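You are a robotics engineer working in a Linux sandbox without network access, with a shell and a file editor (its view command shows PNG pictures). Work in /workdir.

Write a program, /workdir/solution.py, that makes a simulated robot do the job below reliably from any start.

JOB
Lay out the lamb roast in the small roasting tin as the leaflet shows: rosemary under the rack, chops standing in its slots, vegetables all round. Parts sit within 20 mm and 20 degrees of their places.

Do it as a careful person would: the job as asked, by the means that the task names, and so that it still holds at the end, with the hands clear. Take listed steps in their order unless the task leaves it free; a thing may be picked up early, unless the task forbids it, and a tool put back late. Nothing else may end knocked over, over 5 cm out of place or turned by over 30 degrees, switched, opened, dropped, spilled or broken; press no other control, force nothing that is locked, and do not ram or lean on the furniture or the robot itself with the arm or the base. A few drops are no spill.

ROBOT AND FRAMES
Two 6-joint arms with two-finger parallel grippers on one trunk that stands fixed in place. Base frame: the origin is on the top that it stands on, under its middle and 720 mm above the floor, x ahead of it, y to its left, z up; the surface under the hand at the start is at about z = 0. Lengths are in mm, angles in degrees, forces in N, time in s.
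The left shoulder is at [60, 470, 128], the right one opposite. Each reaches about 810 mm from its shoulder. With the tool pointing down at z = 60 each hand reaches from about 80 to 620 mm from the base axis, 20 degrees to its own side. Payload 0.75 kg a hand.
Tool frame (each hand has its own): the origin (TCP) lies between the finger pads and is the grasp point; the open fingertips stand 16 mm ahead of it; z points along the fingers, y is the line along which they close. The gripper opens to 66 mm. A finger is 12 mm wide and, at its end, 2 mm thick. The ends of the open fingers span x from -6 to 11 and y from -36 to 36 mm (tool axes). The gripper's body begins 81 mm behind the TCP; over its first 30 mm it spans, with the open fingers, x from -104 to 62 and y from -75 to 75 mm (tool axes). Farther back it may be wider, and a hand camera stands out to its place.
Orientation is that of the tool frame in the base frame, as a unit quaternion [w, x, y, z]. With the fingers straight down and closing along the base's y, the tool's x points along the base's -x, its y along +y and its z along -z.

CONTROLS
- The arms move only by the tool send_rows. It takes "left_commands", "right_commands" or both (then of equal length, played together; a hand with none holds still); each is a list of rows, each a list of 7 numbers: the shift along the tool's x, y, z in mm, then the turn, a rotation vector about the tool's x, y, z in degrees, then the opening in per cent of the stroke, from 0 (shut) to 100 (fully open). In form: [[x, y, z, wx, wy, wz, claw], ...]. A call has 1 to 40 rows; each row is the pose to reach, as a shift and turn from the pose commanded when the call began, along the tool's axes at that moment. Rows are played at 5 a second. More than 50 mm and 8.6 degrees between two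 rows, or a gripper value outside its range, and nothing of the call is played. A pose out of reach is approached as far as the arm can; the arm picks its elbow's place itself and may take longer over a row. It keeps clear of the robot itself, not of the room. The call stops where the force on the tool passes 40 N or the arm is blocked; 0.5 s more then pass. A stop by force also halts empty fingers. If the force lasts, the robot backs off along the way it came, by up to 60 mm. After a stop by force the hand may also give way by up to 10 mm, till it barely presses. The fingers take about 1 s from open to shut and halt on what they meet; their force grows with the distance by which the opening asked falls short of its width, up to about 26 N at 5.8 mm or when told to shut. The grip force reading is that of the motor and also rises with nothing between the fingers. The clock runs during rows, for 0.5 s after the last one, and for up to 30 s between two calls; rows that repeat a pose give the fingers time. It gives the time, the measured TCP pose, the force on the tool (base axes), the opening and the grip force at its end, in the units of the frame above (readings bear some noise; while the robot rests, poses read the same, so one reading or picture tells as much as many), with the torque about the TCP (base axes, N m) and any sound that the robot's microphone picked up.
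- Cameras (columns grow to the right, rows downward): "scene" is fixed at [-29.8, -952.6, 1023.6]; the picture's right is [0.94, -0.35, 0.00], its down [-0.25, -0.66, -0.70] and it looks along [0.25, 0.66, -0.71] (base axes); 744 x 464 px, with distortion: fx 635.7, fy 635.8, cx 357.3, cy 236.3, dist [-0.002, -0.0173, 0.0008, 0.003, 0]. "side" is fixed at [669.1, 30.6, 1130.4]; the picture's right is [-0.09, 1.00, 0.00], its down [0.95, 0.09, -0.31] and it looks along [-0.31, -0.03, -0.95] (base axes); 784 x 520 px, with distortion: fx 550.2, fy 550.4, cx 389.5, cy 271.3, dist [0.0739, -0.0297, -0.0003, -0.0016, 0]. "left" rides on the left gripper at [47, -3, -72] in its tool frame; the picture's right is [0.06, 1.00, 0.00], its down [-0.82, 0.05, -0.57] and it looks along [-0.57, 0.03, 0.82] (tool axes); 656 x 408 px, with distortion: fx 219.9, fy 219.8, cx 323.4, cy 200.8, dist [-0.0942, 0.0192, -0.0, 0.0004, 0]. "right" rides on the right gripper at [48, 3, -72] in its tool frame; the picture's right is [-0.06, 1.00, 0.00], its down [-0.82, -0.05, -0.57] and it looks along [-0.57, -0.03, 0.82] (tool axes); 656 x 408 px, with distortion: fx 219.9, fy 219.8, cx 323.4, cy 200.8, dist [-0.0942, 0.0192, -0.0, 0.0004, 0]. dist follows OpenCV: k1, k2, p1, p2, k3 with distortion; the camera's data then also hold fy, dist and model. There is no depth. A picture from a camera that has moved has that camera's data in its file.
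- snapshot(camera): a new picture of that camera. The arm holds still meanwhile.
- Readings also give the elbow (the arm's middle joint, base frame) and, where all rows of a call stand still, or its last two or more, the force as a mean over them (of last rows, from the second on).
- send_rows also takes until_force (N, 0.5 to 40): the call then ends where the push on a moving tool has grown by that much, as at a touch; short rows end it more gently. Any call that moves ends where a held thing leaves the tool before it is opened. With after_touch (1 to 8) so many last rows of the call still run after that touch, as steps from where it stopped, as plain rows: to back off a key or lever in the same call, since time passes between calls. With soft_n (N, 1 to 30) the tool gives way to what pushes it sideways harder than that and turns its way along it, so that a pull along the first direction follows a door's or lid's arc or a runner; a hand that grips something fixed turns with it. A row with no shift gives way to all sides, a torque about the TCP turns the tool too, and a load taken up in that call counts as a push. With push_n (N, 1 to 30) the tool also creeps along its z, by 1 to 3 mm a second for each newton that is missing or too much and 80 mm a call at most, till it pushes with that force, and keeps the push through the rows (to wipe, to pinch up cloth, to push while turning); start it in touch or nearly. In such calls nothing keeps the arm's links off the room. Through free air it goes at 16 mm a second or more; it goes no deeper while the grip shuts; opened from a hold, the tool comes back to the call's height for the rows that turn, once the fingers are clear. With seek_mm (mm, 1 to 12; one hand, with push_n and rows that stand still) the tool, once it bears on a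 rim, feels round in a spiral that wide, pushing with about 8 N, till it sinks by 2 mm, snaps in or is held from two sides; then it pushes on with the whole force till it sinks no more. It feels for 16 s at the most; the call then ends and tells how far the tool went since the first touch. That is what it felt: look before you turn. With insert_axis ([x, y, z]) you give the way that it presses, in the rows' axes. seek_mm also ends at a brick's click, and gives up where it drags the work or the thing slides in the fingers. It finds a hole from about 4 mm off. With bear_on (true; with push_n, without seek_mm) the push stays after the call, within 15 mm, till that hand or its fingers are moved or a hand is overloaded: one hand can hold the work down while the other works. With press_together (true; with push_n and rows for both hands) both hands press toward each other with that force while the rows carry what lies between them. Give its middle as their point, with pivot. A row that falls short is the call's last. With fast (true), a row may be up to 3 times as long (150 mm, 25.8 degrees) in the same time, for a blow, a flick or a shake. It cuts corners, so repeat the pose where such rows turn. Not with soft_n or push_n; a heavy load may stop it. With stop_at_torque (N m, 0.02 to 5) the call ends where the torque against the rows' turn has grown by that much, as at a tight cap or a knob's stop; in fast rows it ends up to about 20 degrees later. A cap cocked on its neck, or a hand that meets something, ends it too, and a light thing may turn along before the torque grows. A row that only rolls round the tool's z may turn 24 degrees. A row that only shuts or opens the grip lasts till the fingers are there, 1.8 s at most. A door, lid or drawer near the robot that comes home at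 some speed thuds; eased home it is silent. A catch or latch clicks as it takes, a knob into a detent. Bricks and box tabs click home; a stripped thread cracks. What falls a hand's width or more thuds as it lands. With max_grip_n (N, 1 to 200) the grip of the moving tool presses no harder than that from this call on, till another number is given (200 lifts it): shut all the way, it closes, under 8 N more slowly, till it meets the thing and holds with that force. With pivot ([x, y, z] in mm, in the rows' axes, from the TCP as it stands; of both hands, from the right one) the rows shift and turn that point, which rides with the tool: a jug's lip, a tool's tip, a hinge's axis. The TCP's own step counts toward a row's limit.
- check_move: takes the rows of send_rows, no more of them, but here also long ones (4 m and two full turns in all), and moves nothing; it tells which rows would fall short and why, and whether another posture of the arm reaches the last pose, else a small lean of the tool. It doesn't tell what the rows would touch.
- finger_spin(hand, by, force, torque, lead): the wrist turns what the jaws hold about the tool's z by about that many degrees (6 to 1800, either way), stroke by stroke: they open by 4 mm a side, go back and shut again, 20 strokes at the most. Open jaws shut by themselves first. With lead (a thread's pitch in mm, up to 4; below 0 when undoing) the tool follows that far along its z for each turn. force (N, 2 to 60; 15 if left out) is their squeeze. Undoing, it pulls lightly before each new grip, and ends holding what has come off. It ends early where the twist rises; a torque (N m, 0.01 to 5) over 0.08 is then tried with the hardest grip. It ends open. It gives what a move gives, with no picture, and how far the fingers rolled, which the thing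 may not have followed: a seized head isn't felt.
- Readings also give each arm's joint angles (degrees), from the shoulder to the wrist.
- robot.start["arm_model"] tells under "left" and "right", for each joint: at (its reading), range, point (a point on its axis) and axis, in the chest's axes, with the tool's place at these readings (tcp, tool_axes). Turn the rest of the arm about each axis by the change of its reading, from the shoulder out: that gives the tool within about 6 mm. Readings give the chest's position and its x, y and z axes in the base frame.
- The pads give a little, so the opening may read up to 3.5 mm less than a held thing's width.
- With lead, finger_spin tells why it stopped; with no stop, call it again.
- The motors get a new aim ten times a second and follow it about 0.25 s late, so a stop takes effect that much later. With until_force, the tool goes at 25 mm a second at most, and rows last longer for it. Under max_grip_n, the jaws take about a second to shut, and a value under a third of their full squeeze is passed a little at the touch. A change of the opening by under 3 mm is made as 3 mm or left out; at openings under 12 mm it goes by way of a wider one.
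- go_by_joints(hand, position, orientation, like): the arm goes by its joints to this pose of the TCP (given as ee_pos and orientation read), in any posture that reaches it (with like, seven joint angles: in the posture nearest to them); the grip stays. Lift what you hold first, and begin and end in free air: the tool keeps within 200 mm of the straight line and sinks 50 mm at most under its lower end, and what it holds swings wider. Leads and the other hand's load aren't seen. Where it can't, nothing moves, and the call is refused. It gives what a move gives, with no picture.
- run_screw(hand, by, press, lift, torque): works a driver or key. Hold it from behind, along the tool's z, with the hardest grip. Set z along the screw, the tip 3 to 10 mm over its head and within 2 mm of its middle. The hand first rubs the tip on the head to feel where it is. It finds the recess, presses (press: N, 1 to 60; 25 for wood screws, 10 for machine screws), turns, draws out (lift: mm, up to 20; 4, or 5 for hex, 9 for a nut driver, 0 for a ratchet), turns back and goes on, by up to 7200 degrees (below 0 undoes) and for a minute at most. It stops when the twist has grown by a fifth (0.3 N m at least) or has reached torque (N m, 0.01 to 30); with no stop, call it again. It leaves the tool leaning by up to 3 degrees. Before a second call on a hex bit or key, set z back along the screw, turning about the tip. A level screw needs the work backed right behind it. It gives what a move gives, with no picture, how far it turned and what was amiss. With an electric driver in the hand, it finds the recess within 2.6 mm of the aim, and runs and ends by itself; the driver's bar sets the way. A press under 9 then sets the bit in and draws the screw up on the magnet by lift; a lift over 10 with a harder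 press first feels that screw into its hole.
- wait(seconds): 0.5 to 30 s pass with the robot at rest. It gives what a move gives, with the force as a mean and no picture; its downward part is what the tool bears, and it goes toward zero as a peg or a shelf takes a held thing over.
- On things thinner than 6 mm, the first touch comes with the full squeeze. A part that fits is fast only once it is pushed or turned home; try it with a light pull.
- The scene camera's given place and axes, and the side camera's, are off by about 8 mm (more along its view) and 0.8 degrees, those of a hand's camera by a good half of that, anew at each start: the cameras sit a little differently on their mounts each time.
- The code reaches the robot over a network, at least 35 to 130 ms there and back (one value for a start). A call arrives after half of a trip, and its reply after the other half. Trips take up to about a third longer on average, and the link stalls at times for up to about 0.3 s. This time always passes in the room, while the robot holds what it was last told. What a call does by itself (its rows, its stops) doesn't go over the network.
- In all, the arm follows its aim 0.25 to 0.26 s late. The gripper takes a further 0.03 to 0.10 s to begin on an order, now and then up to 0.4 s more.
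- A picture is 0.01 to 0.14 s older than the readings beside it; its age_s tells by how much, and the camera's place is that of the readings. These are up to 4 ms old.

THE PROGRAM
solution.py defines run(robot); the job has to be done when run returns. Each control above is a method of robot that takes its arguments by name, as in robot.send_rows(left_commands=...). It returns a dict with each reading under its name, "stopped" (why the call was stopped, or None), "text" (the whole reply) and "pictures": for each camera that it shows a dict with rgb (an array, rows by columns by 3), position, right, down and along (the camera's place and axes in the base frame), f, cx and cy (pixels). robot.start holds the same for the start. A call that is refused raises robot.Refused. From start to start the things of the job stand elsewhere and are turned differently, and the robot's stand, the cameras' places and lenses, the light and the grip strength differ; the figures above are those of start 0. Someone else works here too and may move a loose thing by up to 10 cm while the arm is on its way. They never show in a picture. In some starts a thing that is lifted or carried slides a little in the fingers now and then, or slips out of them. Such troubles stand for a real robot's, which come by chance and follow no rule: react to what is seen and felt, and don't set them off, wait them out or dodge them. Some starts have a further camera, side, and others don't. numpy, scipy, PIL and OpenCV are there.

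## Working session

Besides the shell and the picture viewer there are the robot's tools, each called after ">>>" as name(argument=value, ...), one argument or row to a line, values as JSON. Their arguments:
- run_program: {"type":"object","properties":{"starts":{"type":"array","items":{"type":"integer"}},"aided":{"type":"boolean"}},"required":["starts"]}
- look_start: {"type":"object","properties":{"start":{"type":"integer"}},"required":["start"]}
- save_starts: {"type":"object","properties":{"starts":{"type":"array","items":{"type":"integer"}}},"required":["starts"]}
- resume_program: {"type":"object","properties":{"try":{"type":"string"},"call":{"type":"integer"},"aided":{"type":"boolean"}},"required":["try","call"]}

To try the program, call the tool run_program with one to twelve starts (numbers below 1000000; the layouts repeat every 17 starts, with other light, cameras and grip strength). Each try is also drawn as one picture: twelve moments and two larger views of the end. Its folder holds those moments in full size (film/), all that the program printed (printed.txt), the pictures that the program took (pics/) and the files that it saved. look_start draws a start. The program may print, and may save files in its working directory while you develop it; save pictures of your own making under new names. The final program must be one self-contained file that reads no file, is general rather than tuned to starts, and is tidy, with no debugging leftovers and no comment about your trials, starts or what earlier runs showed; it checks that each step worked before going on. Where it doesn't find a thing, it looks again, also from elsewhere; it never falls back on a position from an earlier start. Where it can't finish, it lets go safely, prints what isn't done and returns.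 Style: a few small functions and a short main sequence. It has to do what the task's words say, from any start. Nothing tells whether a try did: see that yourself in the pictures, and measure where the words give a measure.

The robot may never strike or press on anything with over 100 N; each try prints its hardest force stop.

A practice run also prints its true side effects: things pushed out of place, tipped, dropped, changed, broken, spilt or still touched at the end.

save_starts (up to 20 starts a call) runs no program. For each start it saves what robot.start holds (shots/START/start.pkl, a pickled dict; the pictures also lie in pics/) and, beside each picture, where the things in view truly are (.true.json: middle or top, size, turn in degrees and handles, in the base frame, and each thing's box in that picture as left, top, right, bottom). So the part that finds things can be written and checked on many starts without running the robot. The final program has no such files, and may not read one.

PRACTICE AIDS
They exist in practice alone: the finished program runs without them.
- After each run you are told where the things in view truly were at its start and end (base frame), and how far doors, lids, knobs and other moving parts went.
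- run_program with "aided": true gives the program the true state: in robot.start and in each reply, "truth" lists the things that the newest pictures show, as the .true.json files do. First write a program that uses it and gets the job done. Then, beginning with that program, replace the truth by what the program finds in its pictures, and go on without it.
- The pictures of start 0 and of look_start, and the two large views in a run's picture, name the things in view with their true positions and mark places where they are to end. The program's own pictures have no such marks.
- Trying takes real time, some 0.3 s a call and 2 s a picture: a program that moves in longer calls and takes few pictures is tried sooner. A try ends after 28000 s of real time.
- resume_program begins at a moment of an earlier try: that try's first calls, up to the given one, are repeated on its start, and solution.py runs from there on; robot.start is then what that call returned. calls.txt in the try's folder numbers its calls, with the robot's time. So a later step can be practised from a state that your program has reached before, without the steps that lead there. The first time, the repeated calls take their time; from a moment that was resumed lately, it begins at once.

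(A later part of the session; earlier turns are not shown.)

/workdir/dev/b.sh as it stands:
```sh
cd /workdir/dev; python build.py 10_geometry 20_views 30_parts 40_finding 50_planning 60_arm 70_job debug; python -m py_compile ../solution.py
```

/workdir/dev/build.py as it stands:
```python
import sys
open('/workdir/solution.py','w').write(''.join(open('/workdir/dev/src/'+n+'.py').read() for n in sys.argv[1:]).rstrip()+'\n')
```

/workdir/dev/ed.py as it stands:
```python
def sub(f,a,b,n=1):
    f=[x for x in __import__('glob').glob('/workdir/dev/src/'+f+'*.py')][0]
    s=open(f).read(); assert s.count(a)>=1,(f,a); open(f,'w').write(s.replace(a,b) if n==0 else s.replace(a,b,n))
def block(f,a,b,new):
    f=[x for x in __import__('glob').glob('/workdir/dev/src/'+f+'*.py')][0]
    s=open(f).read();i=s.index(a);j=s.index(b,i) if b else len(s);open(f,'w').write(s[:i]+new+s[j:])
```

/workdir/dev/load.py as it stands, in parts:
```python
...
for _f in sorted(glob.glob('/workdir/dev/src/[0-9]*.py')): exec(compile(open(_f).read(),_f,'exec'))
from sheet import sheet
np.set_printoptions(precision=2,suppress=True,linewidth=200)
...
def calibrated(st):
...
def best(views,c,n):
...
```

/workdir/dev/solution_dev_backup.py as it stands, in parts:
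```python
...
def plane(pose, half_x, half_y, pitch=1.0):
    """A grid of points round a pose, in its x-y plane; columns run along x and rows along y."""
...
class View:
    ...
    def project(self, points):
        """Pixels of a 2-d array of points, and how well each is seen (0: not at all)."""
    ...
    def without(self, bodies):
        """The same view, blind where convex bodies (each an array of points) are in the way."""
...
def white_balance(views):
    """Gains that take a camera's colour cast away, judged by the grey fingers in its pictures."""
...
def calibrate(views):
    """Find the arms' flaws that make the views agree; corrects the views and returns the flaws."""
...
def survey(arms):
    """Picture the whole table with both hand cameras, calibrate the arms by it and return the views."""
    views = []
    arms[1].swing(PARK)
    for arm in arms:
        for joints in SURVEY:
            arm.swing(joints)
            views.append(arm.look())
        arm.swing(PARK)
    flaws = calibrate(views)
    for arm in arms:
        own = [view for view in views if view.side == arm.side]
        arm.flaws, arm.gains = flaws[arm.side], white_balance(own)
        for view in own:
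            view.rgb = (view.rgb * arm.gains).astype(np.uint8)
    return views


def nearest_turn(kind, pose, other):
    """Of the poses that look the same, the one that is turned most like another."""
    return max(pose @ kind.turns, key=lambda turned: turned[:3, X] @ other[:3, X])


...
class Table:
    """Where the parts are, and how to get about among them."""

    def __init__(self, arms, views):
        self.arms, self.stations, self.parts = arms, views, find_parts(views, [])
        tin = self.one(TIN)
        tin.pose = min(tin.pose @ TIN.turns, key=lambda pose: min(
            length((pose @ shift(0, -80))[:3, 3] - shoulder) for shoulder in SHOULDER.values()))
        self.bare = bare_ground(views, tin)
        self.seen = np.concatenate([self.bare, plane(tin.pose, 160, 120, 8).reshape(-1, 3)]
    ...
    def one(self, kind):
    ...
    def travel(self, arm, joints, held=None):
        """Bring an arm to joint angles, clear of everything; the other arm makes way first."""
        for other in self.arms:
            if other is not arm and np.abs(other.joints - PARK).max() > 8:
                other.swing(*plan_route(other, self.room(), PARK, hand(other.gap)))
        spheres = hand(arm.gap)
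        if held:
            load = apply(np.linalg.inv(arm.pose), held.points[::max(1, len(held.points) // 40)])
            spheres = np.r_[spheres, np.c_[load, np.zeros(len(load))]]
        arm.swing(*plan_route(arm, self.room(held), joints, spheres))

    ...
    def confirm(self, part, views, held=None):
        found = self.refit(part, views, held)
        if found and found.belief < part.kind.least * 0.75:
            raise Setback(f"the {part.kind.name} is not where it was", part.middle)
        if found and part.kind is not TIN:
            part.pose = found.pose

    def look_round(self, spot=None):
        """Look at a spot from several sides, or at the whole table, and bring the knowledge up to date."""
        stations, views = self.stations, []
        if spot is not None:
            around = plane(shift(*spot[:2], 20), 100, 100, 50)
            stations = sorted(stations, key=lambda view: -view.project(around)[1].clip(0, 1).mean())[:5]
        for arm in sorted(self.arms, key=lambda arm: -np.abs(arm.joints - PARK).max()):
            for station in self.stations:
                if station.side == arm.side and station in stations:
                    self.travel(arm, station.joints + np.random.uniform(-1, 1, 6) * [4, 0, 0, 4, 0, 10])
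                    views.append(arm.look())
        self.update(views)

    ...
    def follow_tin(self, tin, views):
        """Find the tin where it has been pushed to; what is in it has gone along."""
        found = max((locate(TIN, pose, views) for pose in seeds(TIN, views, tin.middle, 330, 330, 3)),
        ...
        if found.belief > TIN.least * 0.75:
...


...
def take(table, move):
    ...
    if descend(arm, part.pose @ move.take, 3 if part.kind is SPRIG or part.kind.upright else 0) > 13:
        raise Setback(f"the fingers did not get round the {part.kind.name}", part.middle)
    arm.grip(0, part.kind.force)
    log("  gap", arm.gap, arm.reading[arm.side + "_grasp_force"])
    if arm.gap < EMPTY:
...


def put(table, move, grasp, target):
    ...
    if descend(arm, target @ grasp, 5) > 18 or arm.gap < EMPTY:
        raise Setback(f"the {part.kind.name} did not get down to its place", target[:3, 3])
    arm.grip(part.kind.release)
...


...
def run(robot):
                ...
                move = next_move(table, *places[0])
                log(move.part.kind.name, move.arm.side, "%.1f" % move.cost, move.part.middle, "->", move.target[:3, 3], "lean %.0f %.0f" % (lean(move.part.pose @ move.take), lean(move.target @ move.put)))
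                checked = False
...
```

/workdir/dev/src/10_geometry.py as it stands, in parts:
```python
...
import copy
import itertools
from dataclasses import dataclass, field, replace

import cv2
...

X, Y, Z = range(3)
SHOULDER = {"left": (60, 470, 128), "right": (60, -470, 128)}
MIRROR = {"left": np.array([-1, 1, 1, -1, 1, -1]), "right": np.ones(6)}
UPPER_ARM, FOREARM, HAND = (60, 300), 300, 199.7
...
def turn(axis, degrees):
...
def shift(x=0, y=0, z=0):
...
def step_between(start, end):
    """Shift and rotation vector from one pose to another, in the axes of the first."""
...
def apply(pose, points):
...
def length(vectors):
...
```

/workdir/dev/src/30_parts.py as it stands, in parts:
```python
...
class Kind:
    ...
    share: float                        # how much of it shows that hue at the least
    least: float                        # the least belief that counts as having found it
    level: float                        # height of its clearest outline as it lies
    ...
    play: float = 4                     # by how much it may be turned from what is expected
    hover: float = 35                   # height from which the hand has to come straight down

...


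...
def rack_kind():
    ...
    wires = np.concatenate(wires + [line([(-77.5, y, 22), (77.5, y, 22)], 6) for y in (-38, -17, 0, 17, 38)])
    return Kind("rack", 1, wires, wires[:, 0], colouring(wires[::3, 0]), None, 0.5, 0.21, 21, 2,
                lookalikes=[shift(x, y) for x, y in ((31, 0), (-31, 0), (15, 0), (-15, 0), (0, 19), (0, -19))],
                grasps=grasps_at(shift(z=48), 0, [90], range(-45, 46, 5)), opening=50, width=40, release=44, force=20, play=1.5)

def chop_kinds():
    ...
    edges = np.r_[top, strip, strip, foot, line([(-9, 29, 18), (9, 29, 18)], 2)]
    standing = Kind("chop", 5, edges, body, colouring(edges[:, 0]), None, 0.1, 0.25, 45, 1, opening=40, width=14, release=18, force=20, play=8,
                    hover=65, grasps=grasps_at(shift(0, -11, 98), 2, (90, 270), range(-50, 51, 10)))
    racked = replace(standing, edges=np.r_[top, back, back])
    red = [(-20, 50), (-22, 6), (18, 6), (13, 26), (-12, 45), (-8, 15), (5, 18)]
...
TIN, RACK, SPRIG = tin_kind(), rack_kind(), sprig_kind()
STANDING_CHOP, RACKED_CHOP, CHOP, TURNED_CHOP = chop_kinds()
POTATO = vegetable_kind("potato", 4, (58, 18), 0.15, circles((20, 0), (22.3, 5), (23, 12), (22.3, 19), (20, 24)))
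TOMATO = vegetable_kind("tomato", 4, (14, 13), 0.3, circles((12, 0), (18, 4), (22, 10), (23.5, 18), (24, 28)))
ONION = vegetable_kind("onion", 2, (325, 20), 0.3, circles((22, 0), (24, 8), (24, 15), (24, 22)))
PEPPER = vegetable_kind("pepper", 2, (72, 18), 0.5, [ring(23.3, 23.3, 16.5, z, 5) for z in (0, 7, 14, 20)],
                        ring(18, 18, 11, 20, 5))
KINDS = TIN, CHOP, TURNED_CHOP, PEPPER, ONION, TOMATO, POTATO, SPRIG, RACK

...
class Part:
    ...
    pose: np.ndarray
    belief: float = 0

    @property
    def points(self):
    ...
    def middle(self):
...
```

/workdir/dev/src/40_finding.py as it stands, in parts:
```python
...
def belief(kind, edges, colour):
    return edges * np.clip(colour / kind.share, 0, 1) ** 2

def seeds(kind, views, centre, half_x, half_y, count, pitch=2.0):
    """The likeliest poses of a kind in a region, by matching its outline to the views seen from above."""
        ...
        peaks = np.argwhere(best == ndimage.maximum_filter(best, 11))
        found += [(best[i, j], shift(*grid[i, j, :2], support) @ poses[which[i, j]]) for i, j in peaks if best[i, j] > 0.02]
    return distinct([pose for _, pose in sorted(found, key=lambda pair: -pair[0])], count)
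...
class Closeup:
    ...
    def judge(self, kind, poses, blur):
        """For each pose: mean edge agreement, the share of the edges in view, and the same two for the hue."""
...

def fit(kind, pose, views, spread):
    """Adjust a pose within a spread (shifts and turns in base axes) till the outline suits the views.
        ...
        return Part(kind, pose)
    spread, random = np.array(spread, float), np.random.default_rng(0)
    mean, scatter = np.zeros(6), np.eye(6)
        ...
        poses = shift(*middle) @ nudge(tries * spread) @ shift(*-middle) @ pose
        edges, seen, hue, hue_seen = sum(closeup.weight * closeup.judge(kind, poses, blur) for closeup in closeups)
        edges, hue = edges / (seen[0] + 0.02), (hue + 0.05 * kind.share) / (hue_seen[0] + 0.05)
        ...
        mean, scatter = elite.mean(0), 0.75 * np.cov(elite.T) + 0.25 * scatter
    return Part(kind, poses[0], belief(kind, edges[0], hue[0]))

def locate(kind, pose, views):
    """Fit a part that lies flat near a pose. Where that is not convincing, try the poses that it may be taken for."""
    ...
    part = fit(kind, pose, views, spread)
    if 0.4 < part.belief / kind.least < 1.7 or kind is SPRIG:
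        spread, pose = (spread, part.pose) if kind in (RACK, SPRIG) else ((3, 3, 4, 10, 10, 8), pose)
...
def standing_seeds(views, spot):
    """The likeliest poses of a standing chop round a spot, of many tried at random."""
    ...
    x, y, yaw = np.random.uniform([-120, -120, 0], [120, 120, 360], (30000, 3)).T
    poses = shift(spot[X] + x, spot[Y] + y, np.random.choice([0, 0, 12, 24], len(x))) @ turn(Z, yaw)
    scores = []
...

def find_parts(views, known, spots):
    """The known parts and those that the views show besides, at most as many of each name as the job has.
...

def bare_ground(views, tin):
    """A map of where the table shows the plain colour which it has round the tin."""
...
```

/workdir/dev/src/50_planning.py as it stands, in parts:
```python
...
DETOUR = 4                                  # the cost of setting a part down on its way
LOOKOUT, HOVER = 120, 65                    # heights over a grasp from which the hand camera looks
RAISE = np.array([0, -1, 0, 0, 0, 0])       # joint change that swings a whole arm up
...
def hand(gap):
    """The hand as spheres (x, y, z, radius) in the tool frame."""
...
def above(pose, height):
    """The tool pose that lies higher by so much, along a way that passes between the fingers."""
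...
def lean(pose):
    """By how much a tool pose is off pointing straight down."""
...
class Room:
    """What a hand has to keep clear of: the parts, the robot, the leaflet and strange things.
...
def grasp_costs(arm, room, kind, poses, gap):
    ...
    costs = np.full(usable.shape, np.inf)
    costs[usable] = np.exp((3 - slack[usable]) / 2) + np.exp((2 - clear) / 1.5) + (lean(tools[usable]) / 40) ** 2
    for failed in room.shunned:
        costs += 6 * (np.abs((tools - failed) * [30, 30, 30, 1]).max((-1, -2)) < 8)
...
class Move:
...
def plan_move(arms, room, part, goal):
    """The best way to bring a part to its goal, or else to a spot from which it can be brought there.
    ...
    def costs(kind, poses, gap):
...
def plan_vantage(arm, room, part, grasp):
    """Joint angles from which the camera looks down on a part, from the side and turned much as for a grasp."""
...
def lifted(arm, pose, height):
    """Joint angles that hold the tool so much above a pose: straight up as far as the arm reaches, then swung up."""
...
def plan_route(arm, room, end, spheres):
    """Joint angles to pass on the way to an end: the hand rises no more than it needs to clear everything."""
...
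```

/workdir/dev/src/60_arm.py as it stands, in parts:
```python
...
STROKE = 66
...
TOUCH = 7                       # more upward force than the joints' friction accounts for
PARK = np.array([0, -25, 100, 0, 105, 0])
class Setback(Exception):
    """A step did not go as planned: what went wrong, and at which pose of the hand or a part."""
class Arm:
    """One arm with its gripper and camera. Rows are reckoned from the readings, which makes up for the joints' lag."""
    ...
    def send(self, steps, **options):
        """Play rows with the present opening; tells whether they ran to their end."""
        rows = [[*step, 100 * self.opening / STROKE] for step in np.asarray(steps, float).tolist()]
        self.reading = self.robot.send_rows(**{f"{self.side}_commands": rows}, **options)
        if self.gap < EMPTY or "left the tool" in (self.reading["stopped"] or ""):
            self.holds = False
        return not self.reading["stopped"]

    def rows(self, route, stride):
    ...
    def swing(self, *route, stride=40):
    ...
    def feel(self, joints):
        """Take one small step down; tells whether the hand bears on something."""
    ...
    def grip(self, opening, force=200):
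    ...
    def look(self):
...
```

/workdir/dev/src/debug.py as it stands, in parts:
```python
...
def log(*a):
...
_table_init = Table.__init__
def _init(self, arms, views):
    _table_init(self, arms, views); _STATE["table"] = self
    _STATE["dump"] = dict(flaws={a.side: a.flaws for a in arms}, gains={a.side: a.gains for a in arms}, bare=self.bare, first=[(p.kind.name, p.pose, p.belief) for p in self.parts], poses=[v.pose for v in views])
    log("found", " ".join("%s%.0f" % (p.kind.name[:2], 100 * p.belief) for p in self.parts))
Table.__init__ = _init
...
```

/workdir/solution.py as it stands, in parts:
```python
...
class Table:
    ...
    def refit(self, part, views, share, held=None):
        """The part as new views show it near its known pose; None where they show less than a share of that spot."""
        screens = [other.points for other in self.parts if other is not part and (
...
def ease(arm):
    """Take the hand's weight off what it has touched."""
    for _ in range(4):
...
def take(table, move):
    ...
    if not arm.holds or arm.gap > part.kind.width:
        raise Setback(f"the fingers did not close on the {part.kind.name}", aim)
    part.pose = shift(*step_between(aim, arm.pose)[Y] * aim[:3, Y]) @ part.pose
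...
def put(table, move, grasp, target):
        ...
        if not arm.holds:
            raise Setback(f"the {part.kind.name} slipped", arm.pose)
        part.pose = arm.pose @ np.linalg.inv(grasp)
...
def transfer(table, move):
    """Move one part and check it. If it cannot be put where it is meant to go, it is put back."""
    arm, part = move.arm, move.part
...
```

```bash
cd /workdir/dev; cat > e1.py <<'E'
from ed import *
# ---- parts
sub('30','''    hover: float = 35 ''','''    leeway: float = 11                  # set down farther off than this (mm or degrees), it is set down again
    hover: float = 35 ''')
sub('30','release=44, force=20, play=1.5)','release=44, force=20, play=1.5, leeway=7)')
sub('30','None, 0.1, 0.25, 45, 1,','None, 0.1, 0.3, 45, 1,')
sub('30','edges=np.r_[top, back, back])','edges=np.r_[top, back, back], least=0.22)')
sub('30','(58, 18), 0.15,','(58, 18), 0.1,');sub('30','(14, 13), 0.3,','(14, 13), 0.25,');sub('30','(325, 20), 0.3,','(325, 20), 0.25,');sub('30','(72, 18), 0.5,','(72, 18), 0.38,')
sub('30','KINDS = TIN, CHOP, TURNED_CHOP, PEPPER, ONION, TOMATO, POTATO, SPRIG, RACK','FAMILIES = [TIN], [CHOP, TURNED_CHOP], [PEPPER, ONION, TOMATO, POTATO], [SPRIG], [RACK]')
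sub('30','    belief: float = 0\n','    belief: float = 0                   # how well the pictures bear it out; over 1 counts as found\n')
sub('30','the least belief that counts as having found it','the least match of its outline that counts as having found it')
# ---- finding
sub('40','return edges * np.clip(colour / kind.share, 0, 1) ** 2','return edges / kind.least * np.clip(colour / kind.share, 0, 1) ** 2')
sub('40','if best[i, j] > 0.02]','if best[i, j] > 0.05]')
sub('40','''def fit(kind''','''def in_view(part, views):
    """The share of a part that the views show well."""
    return np.mean(sum(view.project(part.points[None])[1] for view in views) > 0.8)


def fit(kind''')
sub('40','''    spread, random = np.array''','''    looks = RACKED_CHOP if kind is STANDING_CHOP and pose[Z, 3] > 18 else kind
    spread, random = np.array''')
sub('40','closeup.judge(kind, poses, blur)','closeup.judge(looks, poses, blur)')
sub('40','belief(kind, edges[0], hue[0])','belief(looks, edges[0], hue[0])')
sub('40','0.4 < part.belief / kind.least < 1.7','0.4 < part.belief < 1.7')
sub('40','np.random.choice([0, 0, 12, 24], len(x))','np.random.choice([0, 0, 12], len(x))')
block('40','def find_parts','def bare_ground','''def find_parts(views, known=(), slots=(), spots=()):
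    """The known parts and those that the views show besides, at most as many of each name as the job has.

    A chop can only be standing in one of the slots, or near one of the spots where the hand has been at work.
    """
    parts = list(known)

    def missing(kind):
        return kind.count > sum(part.kind.name == kind.name for part in parts)

    def possible(part):
        others = [] if part.kind in (TIN, RACK) else [other for other in parts if other.kind not in (TIN, RACK, SPRIG)]
        others += [other for other in parts if other.kind is part.kind]
        return (missing(part.kind) and in_view(part, views) > 0.6
                and all(length((part.middle - other.middle)[:2]) > 22 for other in others))

    def add(guesses):
        guesses = [fit(guess.kind, guess.pose, views, (3, 3, 3, 0, 0, 3)) for guess in filter(possible, guesses)]
        for guess in filter(possible, sorted(guesses, key=lambda guess: -guess.belief)):
            part = locate(guess.kind, guess.pose, views)
            if part.belief > 1 and possible(part):
                parts.append(part)

    add(Part(STANDING_CHOP, slot) for slot in slots)
    for family in FAMILIES:
        add(Part(kind, pose) for kind in filter(missing, family)
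            for pose in seeds(kind, views, (345, -70), 345, 760, 2 * kind.count + 5))
    for spot in spots:
        if missing(STANDING_CHOP):
            add(Part(STANDING_CHOP, pose) for pose in standing_seeds(views, spot))
    return parts


''')
sub('50','''    costs[usable] = np.exp((3 - slack[usable]) / 2) + np.exp((2 - clear) / 1.5) + (lean(tools[usable]) / 40) ** 2
''','''    costs[usable] = (np.exp((3 - slack[usable]) / 2) + np.exp((20 - joints[0, usable, ELBOW]) / 8)
                     + np.exp((2 - clear) / 1.5) + (lean(tools[usable]) / 40) ** 2)
''')
sub('10','X, Y, Z = range(3)\n','X, Y, Z = range(3)\nELBOW = 2\n')
sub('10','import itertools\n','import itertools\nfrom contextlib import suppress\n')
sub('60','''        self.reading = self.robot.send_rows(**{f"{self.side}_commands": rows}, **options)
''','''        try:
            self.reading = self.robot.send_rows(**{f"{self.side}_commands": rows}, **options)
        except self.robot.Refused as refusal:
            raise Setback(f"a move was refused: {refusal}", self.pose) from refusal
''')
E
python e1.py
cat > src/70_job.py <<'E'
# ---------------------------------------------------------------- keeping track of the table

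SURVEY = np.array([[54, 28, 46, 9, 100, 128], [31, 37, 29, 5, 116, 77], [55, 7, 76, 6, 111, -74],
                   [68, -18, 114, -42, 64, -80], [50, 9, 81, -38, 102, -110], [19, -23, 114, -27, 66, -150],
                   [-15, 17, 63, 5, 95, 138], [-34, 15, 67, 10, 83, 152], [-44, -30, 113, 3, 85, 93],
                   [-22, -21, 108, 2, 112, -18], [14, 22, 47, 0, 105, 0]])
TOLERANCE = 17                  # mm and degrees; the rest of what the job allows is for errors of measurement


@dataclass(eq=False)
class Place:
    kind: Kind
    pose: np.ndarray            # in the tin's frame; a chop's in that of the rack


FLOOR = shift(z=2.5)
LAYOUT = ([Place(SPRIG, FLOOR @ shift(0, y)) for y in (-14, 16)] + [Place(RACK, FLOOR)]
          + [Place(STANDING_CHOP, shift(x, 0, 24.5)) for x in (62, 31, 0, -31, -62)]
          + [Place(POTATO, FLOOR @ shift(x, y)) for x in (-122, 122) for y in (-80, 80)]
          + [Place(TOMATO, FLOOR @ shift(x, y)) for x in (-61, 61) for y in (-80, 80)]
          + [Place(PEPPER, FLOOR @ shift(0, y) @ turn(Z, 45)) for y in (-80, 80)]
          + [Place(ONION, FLOOR @ shift(x, 0)) for x in (-122, 122)])


def elsewhere(joints):
    """Joint angles for much the same view from another side."""
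    return joints + np.random.uniform(-1, 1, 6) * [4, 0, 0, 4, 0, 10]


def survey(arms, stations):
    """Picture the whole table with both hand cameras, calibrate the arms by it and return the views."""
    views = []
    arms[1].swing(PARK)
    for arm in arms:
        arm.gains = np.ones(3)
        for joints in stations:
            with suppress(Setback):
                arm.swing(joints)
            views.append(arm.look())
        arm.swing(PARK)
    flaws = calibrate(views)
    for arm in arms:
        own = [view for view in views if view.side == arm.side]
        arm.flaws, arm.gains = flaws[arm.side], white_balance(own)
        for view in own:
            view.rgb = (view.rgb * arm.gains).astype(np.uint8)
    return views


def nearest_turn(kind, pose, other):
    """Of the poses that look the same, the one that is turned most like another."""
    return max(pose @ kind.turns, key=lambda turned: turned[:3, X] @ other[:3, X])


def lies_over(part, base):
    local, size = apply(np.linalg.inv(base.pose), part.middle[None])[0], base.kind.body.max(0)
    return part is not base and np.all(np.abs(local[:2]) < size[:2])


class Table:
    """Where the parts are, and how to get about among them."""

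    def __init__(self, arms, views, parts):
        self.arms, self.stations, self.parts = arms, views, parts
        self.tin = self.all(TIN)[0]
        self.tin.pose = min(self.tin.pose @ TIN.turns, key=lambda pose: min(
            length((pose @ shift(0, -80))[:3, 3] - shoulder) for shoulder in SHOULDER.values()))
        self.bare = bare_ground(views, self.tin)
        self.visited = np.concatenate([part.points for part in parts])
        self.shunned = []       # poses at which something went wrong
        self.doubted = []       # parts that have been looked for once more since the last good move
        self.newest = None      # the part that has just been brought into the tin

    def all(self, kind):
        return [part for part in self.parts if part.kind.name == kind.name]

    def room(self, without=None):
        return Room([part for part in self.parts if part is not without], self.bare, self.visited, self.shunned)

    def goal(self, place):
        if place.kind is STANDING_CHOP and self.all(RACK):
            return nearest_turn(RACK, self.all(RACK)[0].pose, self.tin.pose) @ place.pose
        return self.tin.pose @ place.pose

    def place_of(self, part):
        """The place at which a part sits, or None."""
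        def miss(place):
            goal = self.goal(place)
            step = step_between(goal, nearest_turn(part.kind, part.pose, goal))
            return length(step[:3]), length(step[3:])

        place = min((place for place in LAYOUT if place.kind is part.kind), key=miss, default=None)
        return place if place and max(miss(place)) < (part.kind.leeway if part is self.newest else TOLERANCE) else None

    def open_places(self):
        filled = [self.place_of(part) for part in self.parts]
        return [place for place in LAYOUT if place not in filled]

    def loose(self, kind):
        return [part for part in self.all(kind) if not self.place_of(part)]

    def travel(self, arm, joints, held=None):
        """Bring an arm to joint angles, clear of everything; the other arm makes way first."""
        for other in self.arms:
            if other is not arm and np.abs(other.joints - PARK).max() > 8:
                other.swing(*plan_route(other, self.room(), PARK, hand(STROKE)))
        spheres = hand(max(arm.gap, arm.opening))
        if held:
            load = apply(np.linalg.inv(arm.pose), held.points[::max(1, len(held.points) // 40)])
            spheres = np.r_[spheres, np.c_[load, np.zeros(len(load))]]
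        arm.swing(*plan_route(arm, self.room(held), joints, spheres))

    def look_at(self, arm, part, grasp):
        self.travel(arm, plan_vantage(arm, self.room(), part, part.pose @ grasp))
        return arm.look()

    def refit(self, part, views, share, held=None):
        """The part as new views show it near its known pose; None where they show less than a share of that spot."""
        screens = [other.points for other in self.parts if other is not part and (
            other is held or other.kind is STANDING_CHOP is not part.kind)]
        views = [view.without(screens) for view in views]
        if in_view(part, views) < share:
            return None
        found = fit(part.kind, part.pose, views, (3, 3, 1.2, 0, 0, part.kind.play))
        if found.belief < 1.15 and part.kind not in (TIN, RACK) and not self.in_rack(part):
            wider = fit(part.kind, part.pose, views, (8, 8, 1.2, 0, 0, 2 * part.kind.play))
            log("  wider %.2f %.2f" % (found.belief, wider.belief))
            found = wider if wider.belief > 1.15 * found.belief else found
        log("  see", part.kind.name, "%.2f" % found.belief, step_between(part.pose, found.pose)[[0, 1, 2, 5]], "at", found.pose[:3, 3], "%.1f" % in_view(part, views))
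        return found

    def in_rack(self, part):
        return any(lies_over(part, rack) for rack in self.all(RACK))

    def confirm(self, part, views, least=0.55, held=None):
        """Correct a part's pose by new views. If they do not bear it out, that is a setback, once."""
        found = self.refit(part, views, 0.15, held)
        if found and found.belief < least and part not in self.doubted:
            self.doubted.append(part)
            raise Setback(f"the {part.kind.name} is not where it was", shift(*part.middle))
        if found and found.belief > 0.7 and part is not self.tin:
            part.pose, part.belief = found.pose, found.belief

    def look_round(self, spot=None):
        """Look at a spot from several sides, or at the whole table, and bring the knowledge up to date."""
        stations, views = self.stations, []
        if spot is not None:
            around = plane(shift(*spot[:2], 20), 100, 100, 50)
            stations = sorted(stations, key=lambda view: -view.project(around)[1].clip(0, 1).mean())[:6]
        for arm in sorted(self.arms, key=lambda arm: -np.abs(arm.joints - PARK).max()):
            for station in self.stations:
                if station.side == arm.side and station in stations:
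                    with suppress(Setback):
                        self.travel(arm, elsewhere(station.joints))
                    views.append(arm.look())
        self.update(views)

    def update(self, views):
        """Correct the known parts, forget those that are gone and look for the missing ones."""
        for part in sorted(self.parts, key=lambda part: (part.kind is not TIN, part.kind is RACK)):
            if part.kind is SPRIG and self.in_rack(part):
                continue
            found = self.refit(part, views, 0.4 if part.kind in (TIN, RACK) else 0.8)
            if found and found.belief > 0.75:
                part.pose, part.belief = found.pose, found.belief
            elif found and part is self.tin:
                self.follow_tin(views)
            elif found and not (part.kind is RACK and any(map(self.in_rack, self.all(CHOP)))):
                self.parts.remove(part)
        slots = [self.goal(place) for place in self.open_places() if place.kind is STANDING_CHOP and self.all(RACK)]
        self.parts = find_parts(views, self.parts, slots, [pose[:3, 3] for pose in self.shunned[::-1][:3]])
        self.visited = np.concatenate([self.visited] + [part.points for part in self.parts])
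        log("  known", " ".join(part.kind.name[:2] for part in self.parts))

    def follow_tin(self, views):
        """Find the tin where it has been pushed to; what is in it has gone along."""
        found = max((locate(TIN, pose, views) for pose in seeds(TIN, views, self.tin.middle, 330, 330, 3)),
                    key=lambda part: part.belief, default=Part(TIN, self.tin.pose))
        if found.belief > 0.75:
            push = nearest_turn(TIN, found.pose, self.tin.pose) @ np.linalg.inv(self.tin.pose)
            for part in [part for part in self.parts if lies_over(part, self.tin)] + [self.tin]:
                part.pose = push @ part.pose


def find_table(arms):
    """Survey the table, from other sides again if the tin or many of the parts are not found."""
    for stations in SURVEY, [elsewhere(joints) for joints in SURVEY], [elsewhere(joints) for joints in SURVEY]:
        views = survey(arms, stations)
        parts = find_parts(views)
        if any(part.kind is TIN for part in parts) and len(parts) > len(LAYOUT) - 4:
            return Table(arms, views, parts)
    raise Setback("the tin and its parts were not found", arms[0].pose)


# ---------------------------------------------------------------- moving the parts

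def descend(arm, pose, short):
    """Come down in small steps to a touch, or till so much short of a pose. Returns the miss; sideways counts double."""
    for height in 53, 44, 35, 26, 17, 10, 5, 1, -2, -6:
        if (arm.pose - pose)[Z, 3] < short or arm.feel(lifted(arm, pose, height)):
            break
    log("  down", arm.reading[arm.side + "_force"][Z], (arm.pose - pose)[:3, 3], step_between(pose, arm.pose)[3:])
    return length((arm.pose - pose)[:3, 3] * [2, 2, 1])


def ease(arm):
    """Take the hand's weight off what it has touched."""
    for _ in range(4):
        if arm.load > TOUCH / 2:
            arm.send([step_between(arm.pose, above(arm.pose, 2.5))] * 2)


def rise(arm, height):
    arm.swing(*(lifted(arm, arm.pose, share * height) for share in (0.3, 0.6, 1)), stride=20)


def take(table, move):
    """Pick a part up, once two views agree on where it is. Returns the tool's pose in the part's frame."""
    arm, part = move.arm, move.part
    views = [table.look_at(arm, part, move.take)]
    table.confirm(part, views)
    table.travel(arm, lifted(arm, part.pose @ move.take, HOVER))
    table.confirm(part, views + [arm.look()], max(0.7 * part.belief, 0.8))
    arm.opening, aim = part.kind.opening, part.pose @ move.take
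    if descend(arm, aim, -1 if part.kind is SPRIG else 2.5) > 13:
        raise Setback(f"the fingers did not get round the {part.kind.name}", aim)
    if arm.load > TOUCH:
        ease(arm)
        log("  eased", arm.load, (arm.pose - aim)[:3, 3])
    arm.grip(0, part.kind.force)
    for _ in range(4):
        if arm.gap > part.kind.width:
            log("  ease", arm.gap)
            arm.send([step_between(arm.pose, above(arm.pose, 3))] * 6)
    log("  gap", arm.gap, arm.reading[arm.side + "_grasp_force"])
    arm.holds = arm.holds and arm.gap <= part.kind.width
    if not arm.holds:
        raise Setback(f"the fingers did not close on the {part.kind.name}", aim)
    part.pose = shift(*step_between(aim, arm.pose)[Y] * aim[:3, Y]) @ part.pose
    return np.linalg.inv(part.pose) @ arm.pose


def put(table, move, grasp, target):
    """Carry the held part to a target and let go of it there. Over the rack it goes by what the camera sees below."""
    arm, part = move.arm, move.part
    racks = table.all(RACK) if part.kind is STANDING_CHOP and table.in_rack(Part(part.kind, target)) else []
    rise(arm, HOVER)
    for height in LOOKOUT, HOVER:
        if not arm.holds:
            raise Setback(f"the {part.kind.name} slipped", arm.pose)
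        part.pose = arm.pose @ np.linalg.inv(grasp)
        if height == LOOKOUT:
            table.travel(arm, lifted(arm, target @ grasp, height), part)
        else:
            arm.swing(lifted(arm, target @ grasp, height), stride=20)
        part.pose = arm.pose @ np.linalg.inv(grasp)
        for rack in racks:
            slot = np.linalg.inv(rack.pose) @ target
            table.confirm(rack, [arm.look()], 0.4, part)
            target = rack.pose @ slot
    log("  gap", arm.gap)
    if descend(arm, target @ grasp, 1 if part.kind.convex else -4) > 15:
        raise Setback(f"the {part.kind.name} did not get down to its place", target @ grasp)
    arm.grip(part.kind.release)
    part.pose = target
    if part.kind.upright and target[Z, Z] > 0.9:
        part.kind = part.kind.upright


def withdraw(table, move):
    """Lift the hand clear. What it still holds is first lowered to a touch, and has to be found anew."""
    arm = move.arm
    if not arm.opening:
        table.parts.remove(move.part)
        for _ in range(30):
            if not arm.holds or arm.load > TOUCH or arm.feel(lifted(arm, arm.pose, -8)):
                break
        arm.grip(move.part.kind.release)
    try:
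        if arm.opening < STROKE:
            rise(arm, HOVER + 10)
    finally:
        arm.opening = STROKE


def transfer(table, move):
    """Move one part and check it. If it cannot be put where it is meant to go, it is put back."""
    arm, part = move.arm, move.part
    table.newest = None if lies_over(part, table.tin) else part
    try:
        grasp, origin = take(table, move), part.pose
        try:
            put(table, move, grasp, move.target @ move.put @ np.linalg.inv(move.take))
        except Setback:
            if arm.holds:
                put(table, move, grasp, origin)
            raise
    finally:
        withdraw(table, move)
    table.doubted.clear()
    if lies_over(part, table.tin):
        views = [table.look_at(arm, part, grasp)]
        table.confirm(table.tin, views, 0.3)
        table.confirm(part, views, 0.7)


def next_move(table, places):
    """The easiest move toward the first open place. A part that is astray in the tin goes first, to the nearest one."""
    place, parts = places[0], table.loose(places[0].kind)
    astray = [(part, other) for part in parts for other in places if other.kind is place.kind and lies_over(part, table.tin)]
    if astray:
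        part, place = min(astray, key=lambda pair: length(pair[0].middle - table.goal(pair[1])[:3, 3]))
        parts = [part]
    parts = [part for part in parts if part.kind is STANDING_CHOP] or parts
    move = min((plan_move(table.arms, table.room(part), part, table.goal(place)) for part in parts), key=lambda m: m.cost)
    log(move.part.kind.name, move.arm.side, "%.1f" % move.cost, move.part.middle, "->", move.target[:3, 3], "lean %.0f %.0f" % (lean(move.part.pose @ move.take), lean(move.target @ move.put)))
    if move.cost > HOPELESS:
        raise Setback(f"no hand can get at the {move.part.kind.name}", shift(*move.part.middle))
    return move


def lay_out(table):
    """Fill the places in their order, till a look at the whole tin shows them all filled or there is no way on."""
    searches = setbacks = 0
    for _ in range(80):
        places = table.open_places()
        try:
            if not places:
                table.newest = None
                table.look_round(table.tin.middle)
                if not table.open_places():
                    return
            elif table.loose(places[0].kind):
                transfer(table, next_move(table, places))
                searches = 0
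            elif searches < 3:
                table.look_round()
                searches += 1
            else:
                return
        except Setback as setback:
            print(f"Looking again: {setback.args[0]}")
            log("SETBACK", setback.args[0][:150])
            setbacks += 1
            table.shunned.append(setback.args[1])
            table.look_round(setback.args[1][:3, 3])
            if setbacks > 15:
                return


def run(robot):
    arms = [Arm(robot, side) for side in SHOULDER]
    try:
        table = find_table(arms)
    except Setback as setback:
        print(f"Nothing is done: {setback.args[0]}")
        return
    lay_out(table)
    for arm in arms:
        with suppress(Setback):
            table.travel(arm, PARK)
    undone = [place.kind.name for place in table.open_places()]
    print(f"Not in place: {', '.join(undone)}" if undone else "The roast is laid out.")


E
python - <<'E'
from ed import *
sub('50','LOOKOUT, HOVER =','HOPELESS = 3000                             # a cost at which a move is not tried\nLOOKOUT, HOVER =')
s=open('src/debug.py').read().replace('def _init(self, arms, views):\n    _table_init(self, arms, views);','def _init(self, arms, views, parts):\n    _table_init(self, arms, views, parts);').replace('100 * p.belief','10 * p.belief');open('src/debug.py','w').write(s)
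s=open('load.py').read().replace("from sheet import sheet","KINDS=[k for f in FAMILIES for k in f]\nlog=lambda *a:None\nfrom sheet import sheet");open('load.py','w').write(s)
E
sh b.sh; cat > t_find.py <<'E'
exec(open('load.py').read())
for st in map(int,sys.argv[1:]):
    views,truth,P=calibrated(st);t=time.time()
    parts=find_parts(views);old=pickle.load(open(f'parts{st}.pkl','rb'))
    d=[min([length((p.pose-o)[:3,3]) for n,o,b in old if n==p.kind.name]) for p in parts]
    print(st,len(parts),'%.0fs'%(time.time()-t),' '.join('%s%.0f'%(p.kind.name[:2],10*p.belief)+('(%.0f)'%e if e>2 else '') for p,e in zip(parts,d)),'minview %.2f'%min(in_view(p,views) for p in parts),flush=True)
E
timeout 560 python t_find.py 5 13 4 >/tmp/f1.txt 2>&1 & timeout 560 python t_find.py 0 11 16 >/tmp/f2.txt 2>&1; wait; cat /tmp/f1.txt /tmp/f2.txt
```

```text
5 21 110s ti15 ch15 ch14 ch14 ch13 ch13 to17 to16 to16 on16 to16 on15 pe14 po13(284) po13 po13 pe13 po15 sp30 sp26 ra12 minview 1.00
13 21 108s ti13 ch16 ch16 ch16 ch16 ch16 to16 to16 pe16 to15 pe15 on15 on15 to14 po14 po14 po13 po14 sp35 sp32 ra14 minview 1.00
4 21 113s ti15 ch17 ch16 ch16 ch15 ch15 to16 to16 pe15 on15 on14 po13 po13 to13 po13 po12 pe14 to15 sp28 sp25 ra12 minview 1.00
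0 21 115s ti12 ch17 ch16 ch16 ch16 ch15 to17 on16 to16 to16 to16 pe15 po14 on13 po13 pe13 po13 po13 sp33 sp26 ra14 minview 0.95
11 21 114s ti14 ch17 ch16 ch16 ch16 ch14 to16 on15 pe15 to15 on14 to15 pe14 to14 po14 po14 po13 po13 sp27 sp23 ra12(7) minview 1.00
16 21 110s ti15 ch17 ch16 ch16 ch16 ch15 to17 to17 to17 on16 to16 pe16 on15 po15 po14 po13 po13 pe14 sp30 sp27 ra12 minview 1.00
```

```bash
cd /workdir/dev; cat > t_tmp.py <<'E'
exec(open('load.py').read())
for st in map(int,sys.argv[1:]):
    views,truth,P=calibrated(st);old=pickle.load(open(f'parts{st}.pkl','rb'))
    T={t['name']:t for t in truth};tin=[t for t in truth if 'tin' in t['name']][0];rk=[t for t in truth if 'rack' in t['name']][0]
    off=old[0][1][:2,3]-tin['centre'][:2]
    R=[locate(RACK,p,views) for p in seeds(RACK,views,(345,-70),345,760,5)]
    print(st,' '.join('%.2f(%s)'%(r.belief,'%.0f,%.0f,z%.0f'%(*(r.pose[:2,3]-off-rk['centre'][:2]),r.pose[2,3]-old[0][1][2,3]) if length(r.pose[:2,3]-rk['centre'][:2])<70 else '-') for r in R),flush=True)
E
timeout 570 python t_tmp.py 11 0 1 2 3 4 5 6 >/tmp/f1.txt 2>&1 & timeout 570 python t_tmp.py 7 8 9 10 12 13 14 15 16 >/tmp/f2.txt 2>&1; wait; cat /tmp/f1.txt /tmp/f2.txt
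```

```text
11 1.11(5,-5,z-1) 0.37(-) 1.13(5,-5,z-1) 0.49(-) 0.29(-)
0 1.41(-2,7,z-5) 1.44(-1,8,z-5) 1.44(-1,8,z-5) 1.16(-32,13,z-5) 0.86(-4,-13,z-6)
1 1.51(1,-1,z-4) 1.51(1,-1,z-4) 1.52(1,-1,z-4) 1.27(10,-31,z-3) 1.08(-16,-6,z-4)
2 1.25(-7,4,z4) 1.25(-7,4,z4) 1.09(-36,8,z1) 1.25(-7,4,z4) 0.34(-)
3 1.41(-2,4,z-3) 1.44(-1,4,z-3) 1.44(-1,4,z-4) 0.32(-) 0.88(-1,-17,z-4)
4 1.23(-1,2,z1) 1.24(2,-2,z-3) 0.43(-) 1.23(-1,2,z1) 0.42(-)
5 1.21(-7,5,z1) 1.21(-7,5,z1) 1.24(-3,1,z-3) 0.20(-) 0.16(-)
6 1.47(0,2,z-3) 1.48(0,2,z-3) 1.47(0,2,z-3) 0.36(-) 0.28(-)
7 1.32(1,-0,z-4) 1.36(2,-0,z-4) 1.15(-27,-14,z-5) 1.16(-28,-14,z-5) 0.81(-8,16,z-2)
8 1.57(-2,-1,z-2) 1.60(-0,-4,z-3) 1.56(-2,-1,z-2) 1.36(10,-34,z-3) 1.08(18,6,z-1)
9 1.47(-5,3,z-2) 1.46(-5,3,z-2) 1.24(-27,-19,z-2) 1.25(-27,-19,z-2) 0.42(-)
10 1.49(-2,2,z-4) 1.55(-1,-0,z-7) 0.35(-) 1.49(-2,-0,z-6) 0.34(-)
12 1.42(-1,5,z-4) 1.43(-1,5,z-4) 1.25(-31,-1,z-5) 0.37(-) 1.25(-31,-1,z-5)
13 1.36(-7,3,z-3) 1.35(-7,3,z-3) 1.41(-5,1,z-5) 0.40(-) 1.19(13,-24,z-5)
14 1.63(-2,1,z-1) 1.72(-1,-1,z-3) 1.71(-1,-1,z-3) 1.42(1,-32,z-3) 1.19(-19,1,z-2)
15 1.29(-3,4,z-1) 1.30(-3,4,z-1) 1.31(-3,4,z-2) 0.34(-) 1.07(14,30,z-2)
16 1.16(-2,2,z-2) 0.56(-) 0.54(-) 0.18(-) 0.52(-)
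```

```bash
cd /workdir/dev; python - <<'E'
from ed import *
sub('30','''    leeway: float = 11 ''','''    sure: float = 0.8                   # the belief that close views have to give
    leeway: float = 11 ''')
sub('30','None, 0.5, 0.21, 21, 2,','None, 0.5, 0.18, 21, 2,')
sub('30','play=1.5, leeway=7)','play=1.5, sure=1.45, leeway=7)')
sub('40','0.4 < part.belief < 1.7 or kind is SPRIG','0.4 < part.belief < 1.7 or kind in (RACK, SPRIG)')
sub('70','max(0.7 * part.belief, 0.8)','max(0.7 * part.belief, part.kind.sure)')
sub('70','table.confirm(part, views, 0.7)','table.confirm(part, views, 0.85 * part.kind.sure)')
block('70','            found = self.refit(part, views, 0.4 if','        slots = [','''            found = self.refit(part, views, 0.4 if part.kind in (TIN, RACK) else 0.8)
            empty_rack = part.kind is RACK and not any(map(self.in_rack, self.all(CHOP)))
            if found and found.belief > 0.75 and not empty_rack:
                part.pose, part.belief = found.pose, found.belief
            elif found and part is self.tin:
                self.follow_tin(views)
            elif found and (empty_rack or part.kind is not RACK):
                self.parts.remove(part)
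''')
sub('70','''        """Correct the known parts, forget those that are gone and look for the missing ones."""
''','''        """Correct the known parts, forget those that are gone and look for the missing ones.

        A rack looks much the same shifted by a slot, so an empty one is always looked for anew.
        """
''')
E
sh b.sh; cp -r src bak/src_018
```

```text
(no output)
```

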